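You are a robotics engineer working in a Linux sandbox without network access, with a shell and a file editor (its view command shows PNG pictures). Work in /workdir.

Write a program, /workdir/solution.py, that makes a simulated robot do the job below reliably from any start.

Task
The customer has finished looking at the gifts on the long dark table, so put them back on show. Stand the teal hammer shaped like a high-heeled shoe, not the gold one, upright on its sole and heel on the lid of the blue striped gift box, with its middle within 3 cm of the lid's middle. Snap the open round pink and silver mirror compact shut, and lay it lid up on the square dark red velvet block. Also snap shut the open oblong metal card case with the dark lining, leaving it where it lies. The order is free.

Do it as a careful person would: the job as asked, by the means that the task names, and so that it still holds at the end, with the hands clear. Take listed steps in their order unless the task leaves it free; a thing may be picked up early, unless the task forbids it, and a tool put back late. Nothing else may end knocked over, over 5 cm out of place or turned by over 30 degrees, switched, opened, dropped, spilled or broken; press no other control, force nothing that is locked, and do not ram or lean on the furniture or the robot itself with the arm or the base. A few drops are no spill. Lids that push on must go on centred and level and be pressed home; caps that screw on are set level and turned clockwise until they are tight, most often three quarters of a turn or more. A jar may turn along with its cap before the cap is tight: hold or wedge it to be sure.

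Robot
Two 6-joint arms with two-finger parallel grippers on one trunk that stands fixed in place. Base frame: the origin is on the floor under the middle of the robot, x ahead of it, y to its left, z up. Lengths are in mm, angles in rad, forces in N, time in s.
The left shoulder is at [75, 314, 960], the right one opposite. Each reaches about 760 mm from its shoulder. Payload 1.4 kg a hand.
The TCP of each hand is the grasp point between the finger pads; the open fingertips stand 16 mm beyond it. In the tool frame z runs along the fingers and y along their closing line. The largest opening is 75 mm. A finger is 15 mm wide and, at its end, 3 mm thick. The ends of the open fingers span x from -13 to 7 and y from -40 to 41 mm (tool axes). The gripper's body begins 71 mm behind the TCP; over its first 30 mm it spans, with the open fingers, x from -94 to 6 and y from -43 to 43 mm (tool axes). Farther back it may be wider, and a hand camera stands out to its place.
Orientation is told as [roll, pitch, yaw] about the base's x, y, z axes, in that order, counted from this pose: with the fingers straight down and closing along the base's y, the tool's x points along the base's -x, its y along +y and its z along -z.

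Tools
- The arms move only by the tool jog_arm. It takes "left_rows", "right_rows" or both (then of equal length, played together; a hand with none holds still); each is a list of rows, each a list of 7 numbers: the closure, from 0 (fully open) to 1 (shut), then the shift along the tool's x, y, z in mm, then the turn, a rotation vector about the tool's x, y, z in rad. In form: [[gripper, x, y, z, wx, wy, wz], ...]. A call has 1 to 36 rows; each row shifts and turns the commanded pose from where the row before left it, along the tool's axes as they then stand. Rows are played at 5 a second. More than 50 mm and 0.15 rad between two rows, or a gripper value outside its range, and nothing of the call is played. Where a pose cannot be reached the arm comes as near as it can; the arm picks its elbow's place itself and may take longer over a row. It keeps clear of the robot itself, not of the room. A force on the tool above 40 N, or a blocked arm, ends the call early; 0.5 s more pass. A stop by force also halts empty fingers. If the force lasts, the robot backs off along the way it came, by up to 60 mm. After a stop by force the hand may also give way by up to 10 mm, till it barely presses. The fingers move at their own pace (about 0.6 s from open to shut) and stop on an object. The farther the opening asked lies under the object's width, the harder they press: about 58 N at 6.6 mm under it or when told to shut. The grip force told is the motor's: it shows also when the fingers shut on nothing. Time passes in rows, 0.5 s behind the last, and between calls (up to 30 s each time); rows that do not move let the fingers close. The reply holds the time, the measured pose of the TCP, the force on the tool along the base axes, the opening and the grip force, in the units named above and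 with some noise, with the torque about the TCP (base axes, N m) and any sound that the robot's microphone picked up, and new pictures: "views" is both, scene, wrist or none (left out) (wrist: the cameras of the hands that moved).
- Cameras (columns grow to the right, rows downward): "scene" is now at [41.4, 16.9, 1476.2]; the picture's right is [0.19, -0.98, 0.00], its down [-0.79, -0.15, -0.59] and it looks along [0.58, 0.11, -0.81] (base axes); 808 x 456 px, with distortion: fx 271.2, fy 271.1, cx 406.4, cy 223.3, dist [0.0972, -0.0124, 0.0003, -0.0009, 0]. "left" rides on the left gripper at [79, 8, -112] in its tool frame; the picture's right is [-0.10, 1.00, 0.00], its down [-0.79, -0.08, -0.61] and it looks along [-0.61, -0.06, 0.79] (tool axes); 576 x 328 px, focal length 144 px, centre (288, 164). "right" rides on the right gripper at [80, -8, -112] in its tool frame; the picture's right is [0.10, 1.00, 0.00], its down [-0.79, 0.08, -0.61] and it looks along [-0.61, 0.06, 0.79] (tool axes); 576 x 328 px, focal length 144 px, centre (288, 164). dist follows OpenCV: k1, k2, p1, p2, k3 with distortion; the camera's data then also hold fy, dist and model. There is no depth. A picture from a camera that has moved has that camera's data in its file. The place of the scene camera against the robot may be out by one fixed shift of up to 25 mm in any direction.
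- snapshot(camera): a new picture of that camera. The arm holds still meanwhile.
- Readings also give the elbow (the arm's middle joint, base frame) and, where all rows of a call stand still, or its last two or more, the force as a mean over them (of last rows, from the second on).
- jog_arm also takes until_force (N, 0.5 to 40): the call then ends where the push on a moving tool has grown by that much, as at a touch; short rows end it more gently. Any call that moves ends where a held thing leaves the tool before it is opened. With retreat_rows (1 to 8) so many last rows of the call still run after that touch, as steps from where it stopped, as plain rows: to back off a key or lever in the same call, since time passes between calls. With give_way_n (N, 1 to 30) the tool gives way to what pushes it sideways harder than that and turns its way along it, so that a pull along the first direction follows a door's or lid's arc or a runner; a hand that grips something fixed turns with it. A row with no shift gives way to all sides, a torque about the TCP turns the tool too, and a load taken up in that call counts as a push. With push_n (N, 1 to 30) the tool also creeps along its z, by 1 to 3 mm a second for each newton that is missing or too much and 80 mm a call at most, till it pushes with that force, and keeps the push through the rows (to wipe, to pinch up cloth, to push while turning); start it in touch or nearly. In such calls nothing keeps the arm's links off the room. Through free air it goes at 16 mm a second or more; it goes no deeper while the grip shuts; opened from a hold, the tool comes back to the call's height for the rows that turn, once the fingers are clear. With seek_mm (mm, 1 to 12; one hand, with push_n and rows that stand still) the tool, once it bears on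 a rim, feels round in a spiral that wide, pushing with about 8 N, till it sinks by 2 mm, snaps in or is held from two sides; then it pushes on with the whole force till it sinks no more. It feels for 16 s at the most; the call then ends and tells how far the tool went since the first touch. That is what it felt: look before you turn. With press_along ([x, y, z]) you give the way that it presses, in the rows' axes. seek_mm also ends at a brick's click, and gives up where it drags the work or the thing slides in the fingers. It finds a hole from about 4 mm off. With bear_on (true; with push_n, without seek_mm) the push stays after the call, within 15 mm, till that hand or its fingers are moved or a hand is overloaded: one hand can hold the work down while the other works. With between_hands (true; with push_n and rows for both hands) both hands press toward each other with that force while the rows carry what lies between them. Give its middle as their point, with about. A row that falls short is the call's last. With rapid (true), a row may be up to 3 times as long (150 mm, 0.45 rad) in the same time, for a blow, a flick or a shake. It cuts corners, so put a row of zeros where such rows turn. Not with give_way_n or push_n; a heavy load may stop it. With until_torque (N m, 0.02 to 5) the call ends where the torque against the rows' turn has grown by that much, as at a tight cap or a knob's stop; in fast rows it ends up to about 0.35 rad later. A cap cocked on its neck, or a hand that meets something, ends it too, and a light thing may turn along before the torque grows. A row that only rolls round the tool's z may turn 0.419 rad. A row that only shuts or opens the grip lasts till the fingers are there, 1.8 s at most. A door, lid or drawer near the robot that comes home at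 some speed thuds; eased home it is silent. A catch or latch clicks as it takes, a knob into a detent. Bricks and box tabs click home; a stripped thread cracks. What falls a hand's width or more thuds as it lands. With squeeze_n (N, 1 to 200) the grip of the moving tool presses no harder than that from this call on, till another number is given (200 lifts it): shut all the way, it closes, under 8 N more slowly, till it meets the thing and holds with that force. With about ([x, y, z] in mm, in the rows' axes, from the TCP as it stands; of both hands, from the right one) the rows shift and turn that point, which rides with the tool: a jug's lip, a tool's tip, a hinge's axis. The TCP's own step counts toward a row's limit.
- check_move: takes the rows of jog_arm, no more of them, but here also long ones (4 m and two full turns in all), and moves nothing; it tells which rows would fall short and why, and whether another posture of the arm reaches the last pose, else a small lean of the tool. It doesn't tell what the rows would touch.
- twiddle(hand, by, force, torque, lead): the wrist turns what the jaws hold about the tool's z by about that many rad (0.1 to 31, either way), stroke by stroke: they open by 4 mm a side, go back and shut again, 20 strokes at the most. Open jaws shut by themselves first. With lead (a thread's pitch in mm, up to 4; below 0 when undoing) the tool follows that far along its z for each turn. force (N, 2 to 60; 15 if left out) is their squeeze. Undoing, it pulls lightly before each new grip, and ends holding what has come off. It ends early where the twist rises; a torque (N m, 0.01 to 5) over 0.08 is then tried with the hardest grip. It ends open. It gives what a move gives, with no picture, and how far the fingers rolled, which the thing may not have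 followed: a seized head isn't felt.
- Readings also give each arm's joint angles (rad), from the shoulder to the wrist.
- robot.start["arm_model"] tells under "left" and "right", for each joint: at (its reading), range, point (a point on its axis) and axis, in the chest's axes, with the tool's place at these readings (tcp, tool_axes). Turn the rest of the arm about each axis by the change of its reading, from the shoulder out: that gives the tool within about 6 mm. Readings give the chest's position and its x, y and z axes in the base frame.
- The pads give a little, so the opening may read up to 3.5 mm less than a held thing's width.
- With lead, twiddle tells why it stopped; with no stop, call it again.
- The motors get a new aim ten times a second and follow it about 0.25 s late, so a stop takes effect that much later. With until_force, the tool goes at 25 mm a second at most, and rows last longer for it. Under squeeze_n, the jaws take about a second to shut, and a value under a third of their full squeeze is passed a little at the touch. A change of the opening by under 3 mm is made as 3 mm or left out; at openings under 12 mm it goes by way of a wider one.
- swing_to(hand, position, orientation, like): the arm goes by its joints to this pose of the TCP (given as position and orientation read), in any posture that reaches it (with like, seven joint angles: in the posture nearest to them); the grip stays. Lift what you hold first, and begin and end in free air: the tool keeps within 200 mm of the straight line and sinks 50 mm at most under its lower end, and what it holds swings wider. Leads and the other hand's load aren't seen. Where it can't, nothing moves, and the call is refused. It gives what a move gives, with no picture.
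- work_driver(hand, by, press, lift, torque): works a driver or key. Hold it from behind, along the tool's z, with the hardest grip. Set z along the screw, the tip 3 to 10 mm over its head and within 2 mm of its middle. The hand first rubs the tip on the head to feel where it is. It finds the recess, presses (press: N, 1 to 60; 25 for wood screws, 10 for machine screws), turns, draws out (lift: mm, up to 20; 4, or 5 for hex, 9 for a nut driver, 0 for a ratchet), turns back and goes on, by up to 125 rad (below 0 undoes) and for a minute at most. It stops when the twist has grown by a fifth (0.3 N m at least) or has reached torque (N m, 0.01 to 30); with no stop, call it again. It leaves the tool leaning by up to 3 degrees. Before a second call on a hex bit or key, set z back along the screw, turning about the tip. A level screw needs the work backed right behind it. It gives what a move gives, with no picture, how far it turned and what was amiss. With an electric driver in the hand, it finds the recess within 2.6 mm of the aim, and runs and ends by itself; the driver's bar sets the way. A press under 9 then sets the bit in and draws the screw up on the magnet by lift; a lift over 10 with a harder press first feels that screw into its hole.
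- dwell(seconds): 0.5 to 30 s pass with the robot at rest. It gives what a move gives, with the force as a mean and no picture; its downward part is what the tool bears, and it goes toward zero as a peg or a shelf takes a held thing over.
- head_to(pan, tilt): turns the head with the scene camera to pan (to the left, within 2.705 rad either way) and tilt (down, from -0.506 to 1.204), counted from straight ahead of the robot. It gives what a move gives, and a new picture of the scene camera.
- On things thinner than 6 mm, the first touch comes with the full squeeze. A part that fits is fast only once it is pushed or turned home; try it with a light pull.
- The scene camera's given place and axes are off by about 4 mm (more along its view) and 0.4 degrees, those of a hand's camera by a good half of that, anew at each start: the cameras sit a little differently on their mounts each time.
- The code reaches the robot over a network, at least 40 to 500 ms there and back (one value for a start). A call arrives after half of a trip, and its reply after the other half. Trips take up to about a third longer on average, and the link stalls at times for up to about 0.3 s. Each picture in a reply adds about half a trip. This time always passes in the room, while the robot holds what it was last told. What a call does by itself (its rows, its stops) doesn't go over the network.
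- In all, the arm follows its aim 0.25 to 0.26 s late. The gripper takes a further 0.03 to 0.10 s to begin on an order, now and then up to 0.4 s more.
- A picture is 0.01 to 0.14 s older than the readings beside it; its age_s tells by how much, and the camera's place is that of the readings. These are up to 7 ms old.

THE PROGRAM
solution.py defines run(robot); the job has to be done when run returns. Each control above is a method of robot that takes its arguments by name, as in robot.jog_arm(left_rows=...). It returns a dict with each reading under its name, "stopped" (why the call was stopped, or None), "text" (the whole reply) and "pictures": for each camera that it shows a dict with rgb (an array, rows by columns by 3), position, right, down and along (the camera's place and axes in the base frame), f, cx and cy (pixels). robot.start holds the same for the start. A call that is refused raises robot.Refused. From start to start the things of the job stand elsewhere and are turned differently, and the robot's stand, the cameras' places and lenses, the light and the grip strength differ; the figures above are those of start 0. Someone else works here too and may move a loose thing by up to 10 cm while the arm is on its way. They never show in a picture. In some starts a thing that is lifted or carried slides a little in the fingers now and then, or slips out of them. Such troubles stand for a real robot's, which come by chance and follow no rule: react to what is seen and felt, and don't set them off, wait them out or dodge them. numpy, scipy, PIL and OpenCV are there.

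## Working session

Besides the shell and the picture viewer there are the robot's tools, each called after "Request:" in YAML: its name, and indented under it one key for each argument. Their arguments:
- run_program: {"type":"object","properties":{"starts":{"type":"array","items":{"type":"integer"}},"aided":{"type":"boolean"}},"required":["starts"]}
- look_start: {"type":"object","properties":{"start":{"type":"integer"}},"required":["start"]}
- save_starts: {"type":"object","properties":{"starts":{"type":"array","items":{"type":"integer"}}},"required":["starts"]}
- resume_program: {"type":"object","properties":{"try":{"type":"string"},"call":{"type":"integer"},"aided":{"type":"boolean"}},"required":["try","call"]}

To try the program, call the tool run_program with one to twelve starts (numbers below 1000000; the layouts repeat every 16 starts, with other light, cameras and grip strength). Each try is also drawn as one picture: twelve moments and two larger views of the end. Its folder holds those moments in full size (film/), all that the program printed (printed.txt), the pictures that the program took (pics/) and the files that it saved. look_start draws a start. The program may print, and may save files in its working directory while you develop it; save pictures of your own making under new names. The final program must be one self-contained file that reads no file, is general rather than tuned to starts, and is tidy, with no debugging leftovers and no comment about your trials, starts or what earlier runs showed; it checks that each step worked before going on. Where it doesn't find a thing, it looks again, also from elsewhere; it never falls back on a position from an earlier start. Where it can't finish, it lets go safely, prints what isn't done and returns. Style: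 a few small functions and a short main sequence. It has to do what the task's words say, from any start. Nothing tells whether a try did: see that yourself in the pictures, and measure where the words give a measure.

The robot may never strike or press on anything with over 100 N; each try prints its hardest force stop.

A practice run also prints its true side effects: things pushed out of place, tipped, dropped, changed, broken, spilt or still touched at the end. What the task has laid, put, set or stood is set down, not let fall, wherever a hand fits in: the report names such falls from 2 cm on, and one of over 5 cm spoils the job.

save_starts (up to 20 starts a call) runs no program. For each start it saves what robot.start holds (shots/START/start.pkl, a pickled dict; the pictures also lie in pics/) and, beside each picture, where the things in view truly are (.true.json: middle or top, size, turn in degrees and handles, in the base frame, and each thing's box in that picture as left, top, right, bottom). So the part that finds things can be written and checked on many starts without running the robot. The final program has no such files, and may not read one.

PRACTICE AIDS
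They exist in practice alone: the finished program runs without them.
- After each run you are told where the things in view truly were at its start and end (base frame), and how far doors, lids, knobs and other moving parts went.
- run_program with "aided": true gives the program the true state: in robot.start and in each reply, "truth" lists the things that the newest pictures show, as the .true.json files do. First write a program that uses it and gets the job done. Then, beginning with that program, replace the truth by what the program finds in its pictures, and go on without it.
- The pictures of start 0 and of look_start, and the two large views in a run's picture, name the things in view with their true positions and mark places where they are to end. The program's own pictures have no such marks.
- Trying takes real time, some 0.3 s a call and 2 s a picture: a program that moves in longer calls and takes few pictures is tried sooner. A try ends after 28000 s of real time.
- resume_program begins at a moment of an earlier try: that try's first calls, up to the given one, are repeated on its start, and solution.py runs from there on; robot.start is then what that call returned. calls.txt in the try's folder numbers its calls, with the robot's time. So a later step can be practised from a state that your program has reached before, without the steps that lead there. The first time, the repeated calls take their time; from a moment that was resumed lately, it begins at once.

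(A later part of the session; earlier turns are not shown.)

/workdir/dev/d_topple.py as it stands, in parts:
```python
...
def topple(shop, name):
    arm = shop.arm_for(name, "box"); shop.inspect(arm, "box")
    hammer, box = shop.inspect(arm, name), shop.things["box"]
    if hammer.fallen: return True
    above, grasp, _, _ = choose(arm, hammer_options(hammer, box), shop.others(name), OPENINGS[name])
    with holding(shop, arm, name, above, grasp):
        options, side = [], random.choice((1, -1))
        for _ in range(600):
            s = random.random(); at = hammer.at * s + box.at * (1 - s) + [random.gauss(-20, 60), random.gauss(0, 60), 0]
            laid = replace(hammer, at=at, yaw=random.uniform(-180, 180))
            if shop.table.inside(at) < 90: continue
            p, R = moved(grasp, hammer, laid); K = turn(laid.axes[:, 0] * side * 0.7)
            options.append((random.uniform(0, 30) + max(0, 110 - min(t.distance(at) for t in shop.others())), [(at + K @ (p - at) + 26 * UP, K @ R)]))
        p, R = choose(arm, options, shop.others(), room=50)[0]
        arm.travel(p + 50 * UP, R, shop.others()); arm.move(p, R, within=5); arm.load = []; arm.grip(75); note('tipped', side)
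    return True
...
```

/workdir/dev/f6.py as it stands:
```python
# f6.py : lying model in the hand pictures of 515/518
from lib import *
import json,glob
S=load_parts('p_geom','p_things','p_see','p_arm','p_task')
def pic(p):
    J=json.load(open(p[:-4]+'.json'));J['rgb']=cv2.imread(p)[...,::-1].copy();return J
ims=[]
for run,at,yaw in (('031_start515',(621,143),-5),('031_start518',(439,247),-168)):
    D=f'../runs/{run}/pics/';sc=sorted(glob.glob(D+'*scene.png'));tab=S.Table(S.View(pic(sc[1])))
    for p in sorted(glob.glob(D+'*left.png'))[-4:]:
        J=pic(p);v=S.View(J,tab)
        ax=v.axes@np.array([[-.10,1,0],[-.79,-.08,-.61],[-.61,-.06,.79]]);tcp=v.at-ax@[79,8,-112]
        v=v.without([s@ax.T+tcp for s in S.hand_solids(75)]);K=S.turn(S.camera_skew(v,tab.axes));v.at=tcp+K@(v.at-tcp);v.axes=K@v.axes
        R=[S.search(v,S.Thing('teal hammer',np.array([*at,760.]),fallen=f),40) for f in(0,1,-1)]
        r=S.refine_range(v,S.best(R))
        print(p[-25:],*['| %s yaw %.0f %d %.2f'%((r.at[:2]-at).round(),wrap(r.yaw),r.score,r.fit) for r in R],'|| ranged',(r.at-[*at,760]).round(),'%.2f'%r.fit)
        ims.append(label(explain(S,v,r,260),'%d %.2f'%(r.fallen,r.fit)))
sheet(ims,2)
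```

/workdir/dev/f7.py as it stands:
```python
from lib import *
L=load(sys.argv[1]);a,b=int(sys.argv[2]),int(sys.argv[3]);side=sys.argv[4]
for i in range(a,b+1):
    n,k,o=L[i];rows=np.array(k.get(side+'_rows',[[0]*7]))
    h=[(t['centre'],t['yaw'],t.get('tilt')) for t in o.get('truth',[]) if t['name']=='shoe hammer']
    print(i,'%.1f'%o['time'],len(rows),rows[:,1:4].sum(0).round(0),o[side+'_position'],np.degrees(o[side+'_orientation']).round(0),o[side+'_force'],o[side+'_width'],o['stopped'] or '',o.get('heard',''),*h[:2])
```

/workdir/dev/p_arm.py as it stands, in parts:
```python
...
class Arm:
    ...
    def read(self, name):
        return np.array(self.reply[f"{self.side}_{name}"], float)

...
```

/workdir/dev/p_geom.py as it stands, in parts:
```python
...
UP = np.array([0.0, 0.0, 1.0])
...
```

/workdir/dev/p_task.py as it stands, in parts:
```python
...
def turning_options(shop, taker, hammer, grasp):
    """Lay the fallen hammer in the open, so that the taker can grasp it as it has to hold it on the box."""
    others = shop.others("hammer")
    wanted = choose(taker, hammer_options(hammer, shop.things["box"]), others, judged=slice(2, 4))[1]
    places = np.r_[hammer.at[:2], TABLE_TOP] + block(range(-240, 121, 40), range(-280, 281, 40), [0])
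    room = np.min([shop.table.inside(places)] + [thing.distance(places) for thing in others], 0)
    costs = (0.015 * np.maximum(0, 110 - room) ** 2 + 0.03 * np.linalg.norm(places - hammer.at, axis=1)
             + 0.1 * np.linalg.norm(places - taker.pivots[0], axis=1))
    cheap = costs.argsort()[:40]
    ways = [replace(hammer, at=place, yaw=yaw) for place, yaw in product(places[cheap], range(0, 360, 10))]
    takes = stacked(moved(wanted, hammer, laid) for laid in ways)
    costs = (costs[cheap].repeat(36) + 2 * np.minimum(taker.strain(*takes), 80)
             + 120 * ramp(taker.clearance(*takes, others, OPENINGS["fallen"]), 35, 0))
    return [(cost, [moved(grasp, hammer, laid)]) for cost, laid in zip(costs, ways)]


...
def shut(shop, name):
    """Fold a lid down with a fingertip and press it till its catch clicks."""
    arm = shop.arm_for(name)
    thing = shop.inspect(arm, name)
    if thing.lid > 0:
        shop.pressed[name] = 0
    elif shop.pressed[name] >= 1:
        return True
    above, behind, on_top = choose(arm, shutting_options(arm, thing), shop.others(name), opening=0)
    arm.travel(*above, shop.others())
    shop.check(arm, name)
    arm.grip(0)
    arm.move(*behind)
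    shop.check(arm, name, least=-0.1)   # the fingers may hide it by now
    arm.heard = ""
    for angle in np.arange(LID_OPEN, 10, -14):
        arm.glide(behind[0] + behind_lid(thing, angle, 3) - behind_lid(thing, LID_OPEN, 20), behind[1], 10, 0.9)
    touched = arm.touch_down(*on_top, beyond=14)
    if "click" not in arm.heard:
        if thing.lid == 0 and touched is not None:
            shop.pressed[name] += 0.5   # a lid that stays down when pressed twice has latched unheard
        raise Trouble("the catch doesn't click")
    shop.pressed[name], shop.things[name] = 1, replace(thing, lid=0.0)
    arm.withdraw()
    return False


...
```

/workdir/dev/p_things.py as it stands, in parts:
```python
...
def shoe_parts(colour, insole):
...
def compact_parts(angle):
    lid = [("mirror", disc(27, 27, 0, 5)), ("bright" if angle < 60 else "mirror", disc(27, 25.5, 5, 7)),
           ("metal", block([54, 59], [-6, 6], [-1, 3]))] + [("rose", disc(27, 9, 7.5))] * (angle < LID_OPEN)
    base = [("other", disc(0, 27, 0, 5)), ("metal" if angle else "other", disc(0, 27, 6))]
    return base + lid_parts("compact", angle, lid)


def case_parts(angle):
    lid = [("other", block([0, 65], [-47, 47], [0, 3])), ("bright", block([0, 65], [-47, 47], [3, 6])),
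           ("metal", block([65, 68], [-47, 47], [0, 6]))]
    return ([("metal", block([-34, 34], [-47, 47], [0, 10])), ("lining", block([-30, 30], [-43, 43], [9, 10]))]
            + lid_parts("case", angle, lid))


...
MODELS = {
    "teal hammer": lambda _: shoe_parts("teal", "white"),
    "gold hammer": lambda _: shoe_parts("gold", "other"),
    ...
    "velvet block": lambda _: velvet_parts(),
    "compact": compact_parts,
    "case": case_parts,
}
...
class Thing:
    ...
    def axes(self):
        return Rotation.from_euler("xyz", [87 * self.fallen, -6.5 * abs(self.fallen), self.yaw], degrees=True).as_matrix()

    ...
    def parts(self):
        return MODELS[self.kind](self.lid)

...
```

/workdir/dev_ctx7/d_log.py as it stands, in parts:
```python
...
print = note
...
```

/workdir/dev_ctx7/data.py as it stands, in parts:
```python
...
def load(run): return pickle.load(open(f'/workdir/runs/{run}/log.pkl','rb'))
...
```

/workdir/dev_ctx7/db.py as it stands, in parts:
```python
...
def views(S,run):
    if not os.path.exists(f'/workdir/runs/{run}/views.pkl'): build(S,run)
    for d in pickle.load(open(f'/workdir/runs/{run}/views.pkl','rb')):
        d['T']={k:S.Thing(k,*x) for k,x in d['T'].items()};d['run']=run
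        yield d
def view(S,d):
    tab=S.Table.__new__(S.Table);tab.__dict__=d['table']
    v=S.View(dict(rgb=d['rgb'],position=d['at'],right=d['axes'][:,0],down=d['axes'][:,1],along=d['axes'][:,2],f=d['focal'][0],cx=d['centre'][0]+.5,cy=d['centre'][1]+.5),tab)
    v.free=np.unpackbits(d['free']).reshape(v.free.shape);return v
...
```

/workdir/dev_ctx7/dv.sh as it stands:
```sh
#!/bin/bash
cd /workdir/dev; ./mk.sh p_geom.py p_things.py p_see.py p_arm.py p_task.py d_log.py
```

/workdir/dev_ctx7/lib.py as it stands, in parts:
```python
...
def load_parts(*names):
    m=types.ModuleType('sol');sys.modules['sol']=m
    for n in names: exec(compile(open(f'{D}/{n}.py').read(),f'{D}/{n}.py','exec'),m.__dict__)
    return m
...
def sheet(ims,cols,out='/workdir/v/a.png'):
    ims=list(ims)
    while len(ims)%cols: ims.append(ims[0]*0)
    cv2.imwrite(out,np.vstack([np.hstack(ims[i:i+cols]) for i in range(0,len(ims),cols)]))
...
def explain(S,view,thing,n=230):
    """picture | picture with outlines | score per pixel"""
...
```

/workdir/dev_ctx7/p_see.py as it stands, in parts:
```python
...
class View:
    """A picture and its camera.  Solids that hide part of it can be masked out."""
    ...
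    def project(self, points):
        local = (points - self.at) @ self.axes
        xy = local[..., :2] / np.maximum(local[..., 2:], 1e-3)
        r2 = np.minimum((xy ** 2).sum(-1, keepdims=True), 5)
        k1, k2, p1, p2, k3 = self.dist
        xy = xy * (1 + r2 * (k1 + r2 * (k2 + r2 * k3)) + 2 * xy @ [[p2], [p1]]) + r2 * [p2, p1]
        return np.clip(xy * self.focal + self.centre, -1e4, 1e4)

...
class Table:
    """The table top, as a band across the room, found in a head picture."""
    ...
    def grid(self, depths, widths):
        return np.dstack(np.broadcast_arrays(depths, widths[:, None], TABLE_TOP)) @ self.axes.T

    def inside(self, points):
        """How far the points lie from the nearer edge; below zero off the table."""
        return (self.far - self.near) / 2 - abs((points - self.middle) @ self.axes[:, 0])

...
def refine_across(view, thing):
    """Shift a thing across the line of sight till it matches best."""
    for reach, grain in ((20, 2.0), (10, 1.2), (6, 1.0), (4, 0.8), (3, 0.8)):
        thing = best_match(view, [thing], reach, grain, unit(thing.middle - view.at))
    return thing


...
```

```bash
cd /workdir/runs && for s in 400 401 402 404 405 406; do echo "== $s"; grep -v "survey" 034_start$s/trace.txt | sed -n '/tipped/,$p' | cut -c1-150 | head -$([ $s = 400 ] && echo 60 || echo 24); done
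```

```text
== 400
34 tipped -1
39 spot hammer teal hammer (521 426 760) yaw 55 lid 0 fit 0.58 shown 0.92 rise 1.6
42 spot hammer teal hammer (519 428 760) yaw 56 lid 0 fit 0.56 shown 1.00 rise 2.5
42 plan [505. 411. 774.] h11 t47 [533. 215. 873.] h-136 t-30
47 TROUBLE the hammer isn't where it was
47 Setback with the hammer: the hammer isn't where it was.
52 spot hammer teal hammer (519 429 760) yaw 57 lid 0 fit 0.59 shown 1.00 rise 3.2
52 plan [505. 411. 774.] h12 t47 [533. 215. 873.] h-136 t-30
57 TROUBLE the hammer isn't where it was
57 Setback with the hammer: the hammer isn't where it was.
62 spot hammer teal hammer (521 427 760) yaw 56 lid 0 fit 0.54 shown 0.98 rise 6.1
62 plan [506. 409. 774.] h11 t47 [534. 216. 873.] h-140 t-30
67 TROUBLE the hammer isn't where it was
67 Setback with the hammer: the hammer isn't where it was.
76 spot hammer teal hammer (521 426 760) yaw 56 lid 0 fit 0.58 shown 1.00 rise 3.9
76 plan [506. 408. 774.] h11 t47 [533. 215. 873.] h-136 t-30
81 TROUBLE the hammer isn't where it was
81 Setback with the hammer: the hammer isn't where it was.
86 spot hammer teal hammer (520 428 760) yaw 56 lid 0 fit 0.55 shown 0.99 rise 4.8
86 plan [506. 410. 774.] h11 t47 [533. 215. 873.] h-136 t-30
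91 TROUBLE the hammer isn't where it was
91 Setback with the hammer: the hammer isn't where it was.
96 spot hammer teal hammer (520 429 760) yaw 56 lid 0 fit 0.61 shown 1.00 rise 3.9
96 plan [505. 411. 774.] h11 t47 [533. 215. 873.] h-136 t-30
101 TROUBLE the hammer isn't where it was
101 Setback with the hammer: the hammer isn't where it was.
110 spot hammer teal hammer (521 425 760) yaw 56 lid 0 fit 0.55 shown 0.98 rise 3.9
110 plan [507. 407. 774.] h11 t47 [533. 215. 873.] h-136 t-30
115 TROUBLE the hammer isn't where it was
115 Setback with the hammer: the hammer isn't where it was.
120 spot hammer teal hammer (520 428 760) yaw 56 lid 0 fit 0.59 shown 1.00 rise 3.9
120 plan [506. 411. 774.] h12 t47 [534. 216. 873.] h-140 t-30
125 TROUBLE the hammer isn't where it was
125 Setback with the hammer: the hammer isn't where it was.
130 spot hammer teal hammer (520 428 760) yaw 56 lid 0 fit 0.55 shown 1.00 rise 3.5
130 plan [506. 411. 774.] h11 t47 [533. 215. 873.] h-136 t-30
135 TROUBLE the hammer isn't where it was
135 Setback with the hammer: the hammer isn't where it was.
144 spot hammer teal hammer (520 426 760) yaw 56 lid 0 fit 0.60 shown 1.00 rise 3.5
144 TROUBLE it is out of reach
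148 spot hammer teal hammer (520 428 760) yaw 56 lid 0 fit 0.61 shown 1.00 rise 2.7
148 plan [509. 410. 778.] h12 t12
148 plan [512. 411. 779.] h-168 t-22 [537. 211. 868.] h25 t42
154 check hammer [0. 0. 0.]
156 check hammer [0.5 0.2 0.6]
163 touch 4.3 [-0.6  0.4  5. ] w 44.1
165 picked 5.8
180 touch -1.5 [ 0.8 -0.8 -0.8] w 5.8
184 Not done: standing the hammer on the gift box.
== 401
36 tipped 1
42 spot hammer teal hammer (478 418 760) yaw -65 lid 0 fit 0.73 shown 1.00 rise 5.5
42 plan [458. 459. 814.] h-65 t30 [527. 219. 887.] h-60 t30
47 check hammer [-2.7 -5.1  5.2]
49 check hammer [-2.5 -5.1  5.8]
51 check hammer [-2.5 -4.3  4.8]
53 picked 29.2
56 plan [456. 454. 835.] h-65 t30
61 spot box blue box (546 176 760) yaw -90 lid 0 fit 0.81 shown 0.72 rise 4.8
71 touch 0.6 [ 2.8 -0.9  1.5] w 29.2
79 spot hammer teal hammer (559 173 833) yaw -60 lid 0 fit 0.51 shown 1.00 rise 7.3
== 402
36 tipped -1
41 spot hammer teal hammer (612 278 760) yaw -1 lid 0 fit 0.69 shown 1.00 rise 11.1
41 plan [566. 278. 814.] h-1 t48 [592. 119. 887.] h-56 t48
45 check hammer [-0.7  0.2 -1.7]
48 check hammer [-0.5  0.4 -1.9]
50 check hammer [-0.   2.1 -1. ]
52 picked 29.2
56 plan [524. 279. 836.] h-1 t48
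58 MISS left [ 7.3 -0.9  5.5]
62 spot box blue box (617 79 760) yaw -91 lid 0 fit 0.86 shown 0.78 rise 11.2
69 touch 1.5 [ 4.6 -0.8  1.9] w 29.2
76 spot hammer teal hammer (632 77 833) yaw -57 lid 0 fit 0.52 shown 1.00 rise 13.6
== 404
36 tipped -1
41 spot hammer teal hammer (574 307 760) yaw 16 lid 0 fit 0.76 shown 1.00 rise 2.4
41 plan [530. 294. 814.] h16 t54 [639. 106. 887.] h-55 t54
45 check hammer [2.8 2.7 8.6]
48 check hammer [2.2 5.2 9.7]
50 check hammer [ 1.7  4.9 11.8]
52 picked 28.2
56 plan [534. 299. 837.] h16 t54
62 spot box blue box (659 70 760) yaw -91 lid 0 fit 0.79 shown 0.71 rise -7.1
69 touch 1.7 [ 2.1 -0.5  2.3] w 28.2
76 spot hammer teal hammer (666 69 833) yaw -56 lid 0 fit 0.64 shown 1.00 rise -3.5
== 405
38 tipped -1
43 spot hammer teal hammer (692 366 760) yaw 3 lid 0 fit 0.78 shown 1.00 rise 11.6
43 plan [646. 364. 814.] h3 t54 [619. 202. 887.] h-55 t54
47 check hammer [-1.8  2.5 -5.3]
51 check hammer [-0.7  3.  -4.5]
54 check hammer [-0.1  3.3 -5.2]
56 picked 30.1
60 plan [605. 367. 837.] h3 t54
65 spot box blue box (648 161 760) yaw -90 lid 0 fit 0.82 shown 0.76 rise 11.1
73 touch 0.7 [ 3.7 -0.6  1. ] w 30.1
80 spot hammer teal hammer (657 158 833) yaw -55 lid 0 fit 0.50 shown 1.00 rise 15.4
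== 406
51 tipped -1
52   ! thud
56 spot hammer teal hammer (490 123 760) yaw -145 lid 0 fit 0.01 shown 0.13 rise -3.2
59 spot hammer teal hammer (510 122 760) yaw -165 lid 0 fit 0.03 shown 0.20 rise -3.2
62 spot hammer teal hammer (366 373 760) yaw 52 lid 0 fit 0.01 shown 0.02 rise -3.2
66 spot hammer teal hammer (420 105 760) yaw -2 lid 0 fit 0.08 shown 0.09 rise -3.2
66 TROUBLE the hammer can't be made out
66 Setback with the hammer: the hammer can't be made out.
73 TROUBLE there is no sign of the hammer
73 Setback with the hammer: there is no sign of the hammer.
76 TROUBLE there is no sign of the hammer
76 Setback with the hammer: there is no sign of the hammer.
79 TROUBLE there is no sign of the hammer
79 Setback with the hammer: there is no sign of the hammer.
82 TROUBLE there is no sign of the hammer
82 Setback with the hammer: there is no sign of the hammer.
85 TROUBLE there is no sign of the hammer
85 Setback with the hammer: there is no sign of the hammer.
88 TROUBLE there is no sign of the hammer
88 Setback with the hammer: there is no sign of the hammer.
91 TROUBLE there is no sign of the hammer
91 Setback with the hammer: there is no sign of the hammer.
94 TROUBLE there is no sign of the hammer
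94 Setback with the hammer: there is no sign of the hammer.
```

```bash
cd /workdir/dev && sed -n '1,/tipped/p' ../runs/034_start406/trace.txt | cut -c1-140; cat > f9.py <<'E'
# f9.py run i i i : model over given hand pictures, from the last spot before each
import db;from lib import *
S=load_parts('p_geom','p_things','p_see','p_arm','p_task')
run=sys.argv[1];N=pickle.load(open(f'../runs/{run}/notes.pkl','rb'));ims=[];L=load(run)
for d in db.views(S,run):
    if str(d['i']) not in sys.argv[2:]: continue
    n=[n for n in N if n[0]<=d['i'] and n[2]=='hammer'][-1];t=S.Thing(**n[3]);v=db.view(S,d);v.at=v.at+[0,0,n[4]['rise']];f=S.refine_across(v,t)
    print(d['i'],(f.at-t.at).round(),'fit %.2f shown %.2f'%(f.fit,f.shown))
    ims.append(np.hstack([cv2.resize(v.rgb[...,::-1],(457,260)),explain(S,v,f,260)]))
sheet(ims,1)
E
python3 f9.py 034_start400 42 47 57 154 156
```

```text
5 survey blue box (610 85 760) yaw -91 lid 0 fit 0.83 shown 1.00
5 survey teal hammer (442 233 760) yaw -1 lid 0 fit 0.62 shown 1.00
5 survey gold hammer (575 446 760) yaw -2 lid 0 fit 0.48 shown 1.00
5 survey velvet block (627 -258 760) yaw -18 lid 0 fit 0.75 shown 1.00
5 survey case (452 84 760) yaw -90 lid 100 fit 0.73 shown 1.00
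5 survey compact (512 -96 760) yaw -126 lid 100 fit 0.80 shown 1.00
9 spot box blue box (630 74 760) yaw -91 lid 0 fit 0.80 shown 0.95 rise -2.6
13 spot hammer teal hammer (458 229 760) yaw -0 lid 0 fit 0.77 shown 1.00 rise 4.2
13 plan [412. 229. 814.] h-0 t48 [607. 109. 887.] h-56 t48
18 TROUBLE the hammer isn't where it was
18 Setback with the hammer: the hammer isn't where it was.
23 spot box blue box (627 74 760) yaw -90 lid 0 fit 0.71 shown 0.97 rise -5.6
27 spot hammer teal hammer (547 227 760) yaw -2 lid 0 fit 0.69 shown 0.85 rise 4.3
30 spot hammer teal hammer (550 224 760) yaw -0 lid 0 fit 0.72 shown 1.00 rise 1.8
30 plan [504. 225. 814.] h-0 t48 [606. 110. 887.] h-60 t48
35 check hammer [1.1 0.5 2.4]
38 check hammer [1.4 2.5 3.4]
40 check hammer [1.5 2.3 5.4]
42 picked 28.6
51   ! thud
51 tipped -1
42 [0. 0. 0.] fit 0.56 shown 1.00
47 [ 2. -1.  6.] fit 0.17 shown 0.96
57 [ 2. -2.  6.] fit 0.22 shown 0.97
154 [0. 0. 0.] fit 0.49 shown 0.85
156 [1. 0. 1.] fit 0.48 shown 0.85
```

View /workdir/v/a.png

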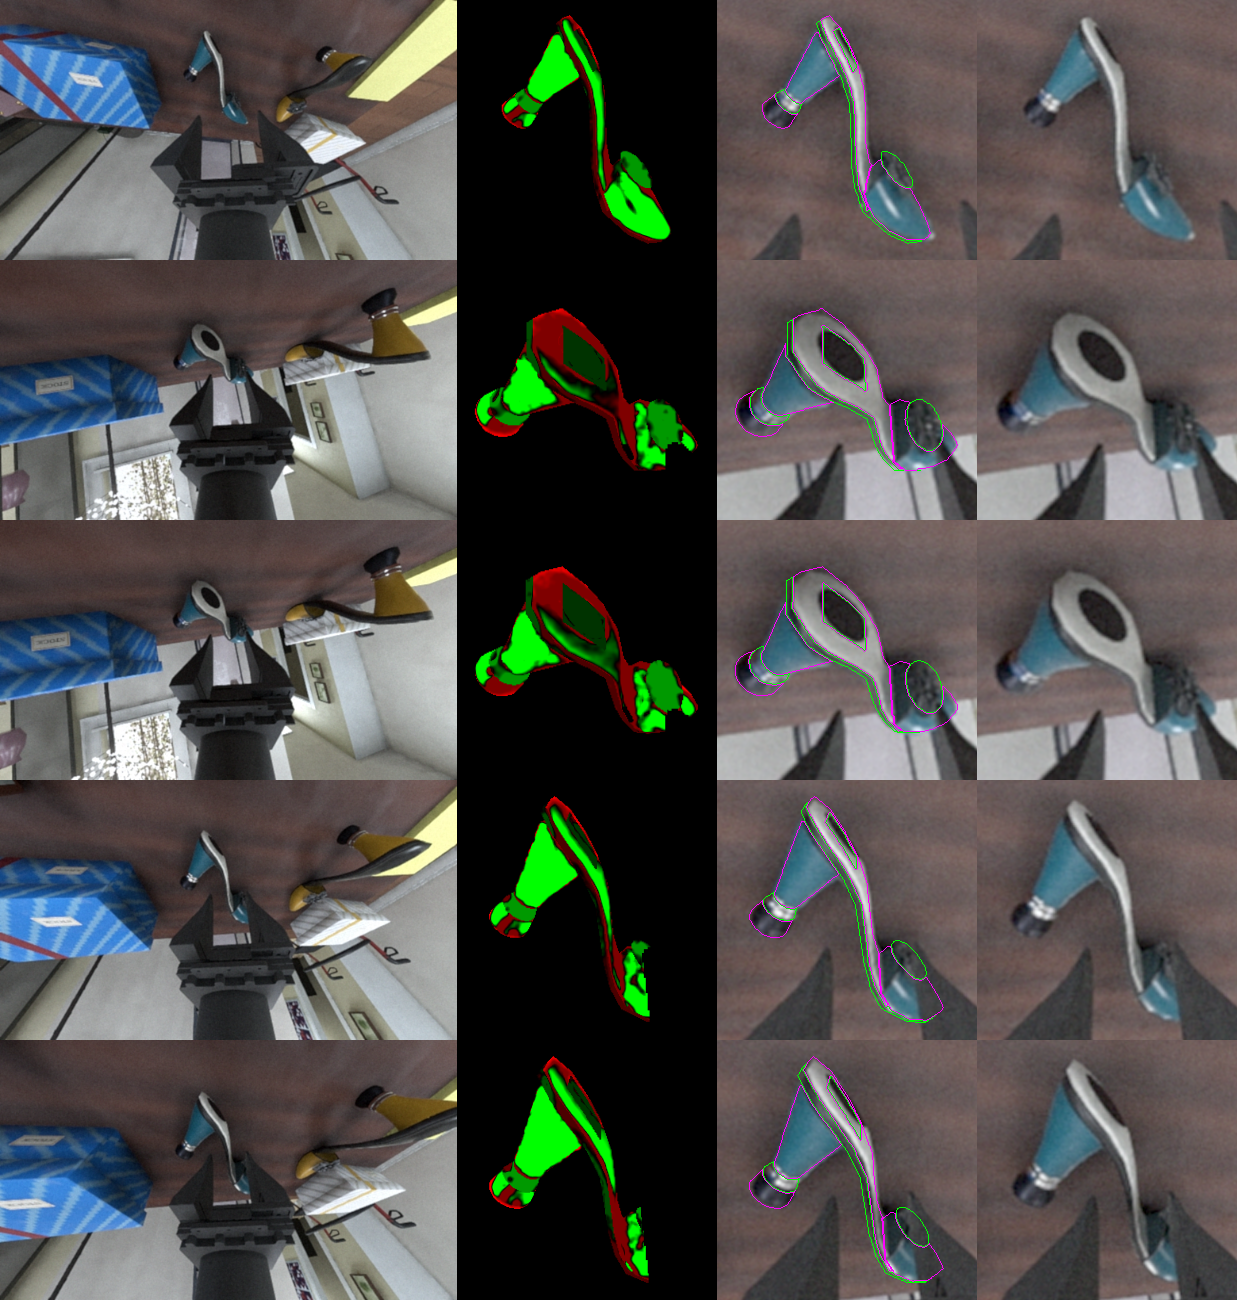

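```bash
cd /workdir/dev && python3 f7.py 034_start406 42 54 left | cut -c1-200;  python3 f7.py 034_start400 156 184 left | cut -c1-160
```

```text
42 180.7 2 [0. 0. 0.] [506.9, 226.8, 817.8] [  2. -49.  -2.] [-3.6, 0.3, 1.1] 28.6   ([546.0, 229.0, 798.0], 0.0, 1) ([592.0, 450.0, 798.0], 0.0, 0)
43 182.1 3 [-17.   1. -14.] [499.6, 228.5, 823.4] [  3. -46.  -3.] [-0.5, 0.2, -5.1] 28.6   ([537.0, 230.0, 801.0], 0.0, 3) ([592.0, 450.0, 798.0], 0.0, 0)
44 183.4 3 [-14.  -1.  -5.] [499.5, 228.0, 829.4] [  3. -46.  -3.] [0.7, 0.5, -6.4] 28.6   ([537.0, 231.0, 807.0], 0.0, 3) ([592.0, 450.0, 798.0], 0.0, 0)
45 184.6 2 [-9. -1. -1.] [501.9, 227.1, 835.9] [  3. -47.  -3.] [0.9, -0.1, -7.4] 28.6   ([539.0, 230.0, 813.0], 0.0, 2) ([592.0, 450.0, 798.0], 0.0, 0)
46 185.8 2 [-4. -0.  1.] [504.8, 227.4, 838.3] [  2. -48.  -2.] [0.3, 0.1, -4.6] 28.6   ([543.0, 229.0, 817.0], 0.0, 1) ([592.0, 450.0, 798.0], 0.0, 0)
47 192.3 21 [  19.   61. -108.] [413.9, 298.9, 877.3] [-52. -37.  43.] [3.9, 0.9, -4.6] 28.6   ([453.0, 292.0, 865.0], 8.0, 40) ([592.0, 450.0, 798.0], 0.0, 0)
48 193.4 2 [ 1. -0. -7.] [406.4, 299.9, 881.3] [-51. -36.  42.] [0.3, -0.5, -4.9] 28.6   ([446.0, 293.0, 868.0], 7.0, 40) ([592.0, 450.0, 798.0], 0.0, 0)
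49 195.4 6 [29. 32. 27.] [413.4, 301.7, 837.6] [-51. -37.  42.] [0.2, 0.1, -0.1] 28.6   ([453.0, 295.0, 826.0], 7.0, 40) ([592.0, 450.0, 798.0], 0.0, 0)
50 196.5 2 [ 6.  3. -0.] [410.1, 301.6, 832.7] [-50. -37.  41.] [0.5, 0.2, -2.3] 28.6   ([450.0, 295.0, 821.0], 7.0, 40) ([592.0, 450.0, 798.0], 0.0, 0)
51 198.1 2 [0. 0. 0.] [413.0, 299.7, 837.3] [-52. -37.  41.] [-0.2, -0.3, -0.3] 74.7  thud ([344.0, 237.0, 107.0], 155.0, 111) ([592.0, 450.0, 798.0], 0.0, 0)
52 200.2 7 [-30. -30. -57.] [388.1, 309.7, 901.1] [-53. -38.  42.] [0.5, -1.8, -3.4] 74.7  thud ([310.0, 267.0, 22.0], 142.0, 86) ([592.0, 450.0, 798.0], 0.0, 0)
53 201.4 2 [0. 0. 0.] [388.1, 309.7, 901.2] [-53. -38.  42.] [0.5, -0.7, -1.9] 74.7   ([310.0, 267.0, 22.0], 142.0, 86) ([592.0, 450.0, 798.0], 0.0, 0)
54 208.6 31 [-42. -42.  67.] [466.0, 271.7, 898.6] [ 1. -1. -5.] [-5.5, 1.0, -0.8] 74.7   ([310.0, 267.0, 22.0], 142.0, 86) ([592.0, 450.0, 798.0], 0.0, 0)
156 657.8 1 [0. 0. 0.] [508.1, 408.2, 799.6] [  8. -14.  10.] [0.5, 0.1, 2.4] 44.1   ([519.0, 427.0, 782.0], 57.0, 86) ([505.0, 572.0, 798.0], 0.0, 0)
157 659.6 3 [ 1.  0. 12.] [508.9, 409.3, 787.3] [  8. -14.  10.] [-1.0, -0.9, 1.2] 44.1   ([519.0, 427.0, 782.0], 57.0, 86) ([505.0, 572.0, 798.0], 0.0, 0)
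158 660.6 2 [1. 0. 4.] [508.5, 410.4, 782.7] [  8. -14.  10.] [-1.0, -0.8, 0.6] 44.1   ([519.0, 427.0, 782.0], 57.0, 86) ([505.0, 572.0, 798.0], 0.0, 0)
159 661.6 2 [ 0. -1.  4.] [508.3, 411.5, 780.9] [  8. -14.  11.] [-4.2, -1.6, 2.0] 44.1   ([519.0, 427.0, 782.0], 57.0, 86) ([505.0, 572.0, 798.0], 0.0, 0)
160 662.7 2 [ 0. -1.  4.] [508.6, 411.1, 780.8] [  8. -14.  11.] [2.1, 0.1, 4.6] 44.1   ([519.0, 427.0, 782.0], 57.0, 86) ([505.0, 572.0, 798.0], 0.0, 0)
161 663.7 2 [ 1. -1.  4.] [508.6, 411.0, 780.4] [  8. -14.  11.] [1.6, -0.3, 5.5] 43.8   ([519.0, 427.0, 782.0], 57.0, 86) ([505.0, 572.0, 798.0], 0.0, 0)
162 664.8 2 [ 1. -1.  4.] [508.7, 411.1, 780.3] [  8. -14.  11.] [0.8, -0.5, 7.5] 43.8   ([519.0, 427.0, 782.0], 57.0, 86) ([505.0, 572.0, 798.0], 0.0, 0)
163 665.8 2 [ -3.   1. -11.] [508.6, 410.8, 781.0] [  8. -14.  11.] [1.8, -0.1, 3.6] 44.1   ([519.0, 427.0, 782.0], 57.0, 86) ([505.0, 572.0, 798.0], 0.0, 0)
164 666.9 2 [-0.  0. -2.] [508.6, 410.7, 781.1] [  8. -14.  11.] [1.4, -0.3, 2.2] 44.1   ([519.0, 427.0, 782.0], 57.0, 86) ([505.0, 572.0, 798.0], 0.0, 0)
165 668.1 2 [0. 0. 0.] [509.5, 410.8, 780.4] [  8. -14.  10.] [3.1, -0.4, 2.0] 5.8   ([519.0, 428.0, 782.0], 57.0, 87) ([505.0, 572.0, 798.0], 0.0, 0)
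166 669.4 3 [ -5.   3. -21.] [500.5, 409.0, 784.2] [  8. -12.  11.] [-3.2, -1.1, -4.2] 5.8   ([510.0, 426.0, 784.0], 57.0, 85) ([505.0, 572.0, 798.0], 0.0, 0)
167 670.6 3 [-10.   2. -12.] [507.0, 409.2, 795.8] [  8. -14.  10.] [7.0, 1.8, -4.2] 5.8   ([516.0, 427.0, 796.0], 58.0, 86) ([505.0, 572.0, 798.0], 0.0, 0)
168 671.7 2 [-3.  1. -4.] [506.7, 410.1, 799.1] [  8. -14.  10.] [7.8, 1.8, -5.3] 5.8   ([516.0, 427.0, 799.0], 58.0, 86) ([505.0, 572.0, 798.0], 0.0, 0)
169 679.3 32 [ 60. -38. -51.] [421.5, 390.2, 835.3] [ 10. -12. -56.] [3.4, 0.7, -4.2] 5.8   ([443.0, 385.0, 835.0], -8.0, 86) ([505.0, 572.0, 798.0], 0.0, 0)
170 680.3 2 [ 2. -2.  3.] [420.6, 390.8, 832.1] [ 10. -12. -56.] [3.5, -0.4, -3.3] 5.8   ([442.0, 385.0, 833.0], -9.0, 86) ([505.0, 572.0, 798.0], 0.0, 0)
171 682.5 8 [ 9. -7. 37.] [422.2, 391.2, 800.2] [ 10. -12. -56.] [-1.0, -0.5, -0.3] 5.8   ([444.0, 386.0, 802.0], -9.0, 86) ([505.0, 572.0, 798.0], 0.0, 0)
172 683.6 2 [ 2. -3.  3.] [419.7, 390.4, 794.6] [  9. -12. -56.] [-1.2, -0.9, -1.5] 5.8   ([441.0, 386.0, 796.0], -9.0, 86) ([505.0, 572.0, 798.0], 0.0, 0)
173 684.6 2 [ 1. -1.  4.] [418.9, 390.8, 791.3] [  9. -12. -56.] [-1.9, -0.1, -1.5] 5.8   ([440.0, 386.0, 792.0], -9.0, 87) ([505.0, 572.0, 798.0], 0.0, 0)
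174 685.7 2 [ 1. -1.  4.] [419.9, 390.4, 788.0] [  9. -12. -56.] [-0.1, -0.2, -0.9] 5.8   ([441.0, 386.0, 789.0], -9.0, 87) ([505.0, 572.0, 798.0], 0.0, 0)
175 686.7 2 [ 1. -1.  4.] [420.4, 391.0, 785.0] [  9. -12. -56.] [-0.3, 0.2, -0.7] 5.8   ([441.0, 386.0, 786.0], -9.0, 87) ([505.0, 572.0, 798.0], 0.0, 0)
176 687.8 2 [ 1. -1.  4.] [419.4, 390.5, 780.9] [  9. -12. -56.] [-0.1, -0.6, 0.6] 5.8   ([441.0, 386.0, 782.0], -9.0, 87) ([505.0, 572.0, 798.0], 0.0, 0)
177 688.8 2 [ 1. -1.  4.] [419.8, 390.3, 780.5] [  9. -12. -56.] [-0.7, 0.2, 1.9] 5.8   ([441.0, 386.0, 782.0], -8.0, 87) ([505.0, 572.0, 798.0], 0.0, 0)
178 689.9 2 [ 1. -1.  4.] [419.7, 390.7, 780.1] [  9. -12. -56.] [-3.0, -0.5, 4.3] 5.8   ([441.0, 386.0, 782.0], -8.0, 87) ([505.0, 572.0, 798.0], 0.0, 0)
179 690.9 2 [ 1. -1.  4.] [419.8, 390.4, 779.6] [  9. -12. -56.] [-3.5, -1.2, 7.2] 5.8   ([441.0, 386.0, 782.0], -8.0, 87) ([505.0, 572.0, 798.0], 0.0, 0)
180 692.0 2 [-2.  1. -9.] [420.1, 389.7, 780.3] [  9. -12. -56.] [-4.0, -0.8, 3.2] 5.8   ([441.0, 386.0, 782.0], -8.0, 87) ([505.0, 572.0, 798.0], 0.0, 0)
181 693.0 2 [0. 0. 0.] [421.1, 390.5, 780.1] [ 10. -12. -56.] [0.4, -0.1, 1.0] 11.9   ([441.0, 386.0, 782.0], -8.0, 86) ([505.0, 572.0, 798.0], 0.0, 0)
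182 694.2 2 [0. 0. 0.] [425.5, 392.8, 781.4] [ 11. -12. -56.] [0.1, 0.0, 0.7] 32.8   ([447.0, 388.0, 782.0], -7.0, 86) ([505.0, 572.0, 798.0], 0.0, 0)
183 696.3 7 [ -7.   7. -65.] [411.6, 393.5, 837.3] [  9. -11. -56.] [-0.3, -1.0, -2.6] 32.8   ([447.0, 388.0, 782.0], -7.0, 86) ([505.0, 572.0, 798.0], 0.0, 0)
184 697.7 2 [0. 0. 0.] [411.8, 393.9, 837.8] [  9. -11. -56.] [-0.5, 0.4, -1.9] 75.1   ([447.0, 388.0, 782.0], -7.0, 86) ([505.0, 572.0, 798.0], 0.0, 0)
```

```bash
cd /workdir/dev && cat > f10.py <<'E'
from lib import *
S=load_parts('p_geom','p_things','p_see','p_arm','p_task')
ims=[]
for run in sys.argv[1:]:
    L=load(run);sc=[o['pictures']['scene'] for n,k,o in L[1:] if 'scene' in o.get('pictures',{})];v=S.View(sc[0]);t=S.Table(v)
    print(run,t.near,t.far,t.axes[:,0].round(2));im=v.rgb[...,::-1].copy()
    for d in(t.near,t.far): cv2.polylines(im,[np.int32(v.project(t.grid(np.array([d]),np.linspace(-700,700,30))[:,0]))],False,(0,255,0),1)
    cv2.circle(im,tuple(np.int32(v.project(np.array([[450,295,760.]]))[0]).tolist()),3,(0,0,255),-1);ims.append(im)
sheet(ims,1)
E
python3 f10.py 034_start406
```

```text
034_start406 363.0 729.0 [ 1.   -0.01  0.  ]
```

View /workdir/v/a.png

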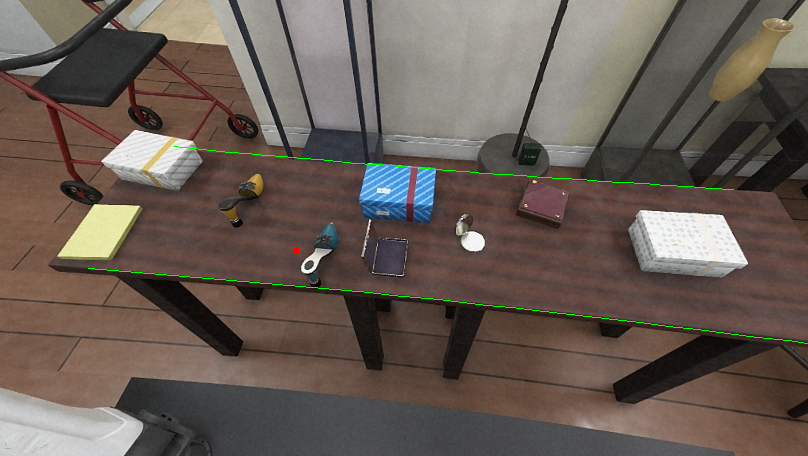

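```bash
cd /workdir/dev && python3 - <<'E'
s=open('p_things.py').read()
s=s.replace('''    "teal hammer": lambda _: shoe_parts("teal", "white"),''','''    "teal hammer": lambda thing: shoe_parts("teal", "bright" if thing.fallen else "white"),''')
s=s.replace('''    "compact": compact_parts,
    "case": case_parts,''','''    "compact": lambda thing: compact_parts(thing.lid),
    "case": lambda thing: case_parts(thing.lid),''')
s=s.replace("MODELS[self.kind](self.lid)","MODELS[self.kind](self)")
open('p_things.py','w').write(s)
s=open('p_task.py').read()
s=s.replace("room = np.min([shop.table.inside(places)] +","room = np.min([shop.table.inside(places) - 15] +")
open('p_task.py','w').write(s)
s=open('d_topple.py').read()
s=s.replace("inside(at) < 90","inside(at) < 125").replace("side * 0.7","side * 1.0").replace("+ 26 * UP","+ 24 * UP").replace("range(600)","range(1500)")
s=s.replace("    return True\nJOBS","    return False\nJOBS")
open('d_topple.py','w').write(s)
E
python3 f9.py 034_start400 42 47 57 154 156; python3 f6.py | cut -c1-150 | head -4; ./mk.sh p_geom.py p_things.py p_see.py p_arm.py p_task.py d_log.py d_topple.py
```

```text
42 [0. 0. 0.] fit 0.67 shown 1.00
47 [ 2. -2.  6.] fit 0.46 shown 0.97
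57 [ 2. -2.  6.] fit 0.47 shown 0.97
154 [0. 0. 0.] fit 0.62 shown 0.85
156 [-0.  1.  0.] fit 0.59 shown 0.85
tart515/pics/181_left.png | [74. 35.] yaw 21 913 0.24 | [-1. -1.] yaw -4 3877 0.66 | [-3. 20.] yaw 28 616 0.10 || ranged [ 1. -1. -0.] 0.65
tart515/pics/184_left.png | [-84.   6.] yaw -38 -12 -0.00 | [-1.  2.] yaw -4 3036 0.59 | [-75.  62.] yaw -65 506 0.11 || ranged [ 2. -0. -4.] 0.62
tart515/pics/188_left.png | [-84.  11.] yaw -51 -156 -0.03 | [-1.  2.] yaw -4 2533 0.50 | [-77.  65.] yaw -63 404 0.09 || ranged [ 3. -3. -7.] 0.55
tart515/pics/191_left.png | [-81.  14.] yaw -58 -171 -0.04 | [-2.  3.] yaw -4 3700 0.63 | [-75.  63.] yaw -63 417 0.09 || ranged [-0.  0. -3.] 0.65
1259 ../solution.py
```

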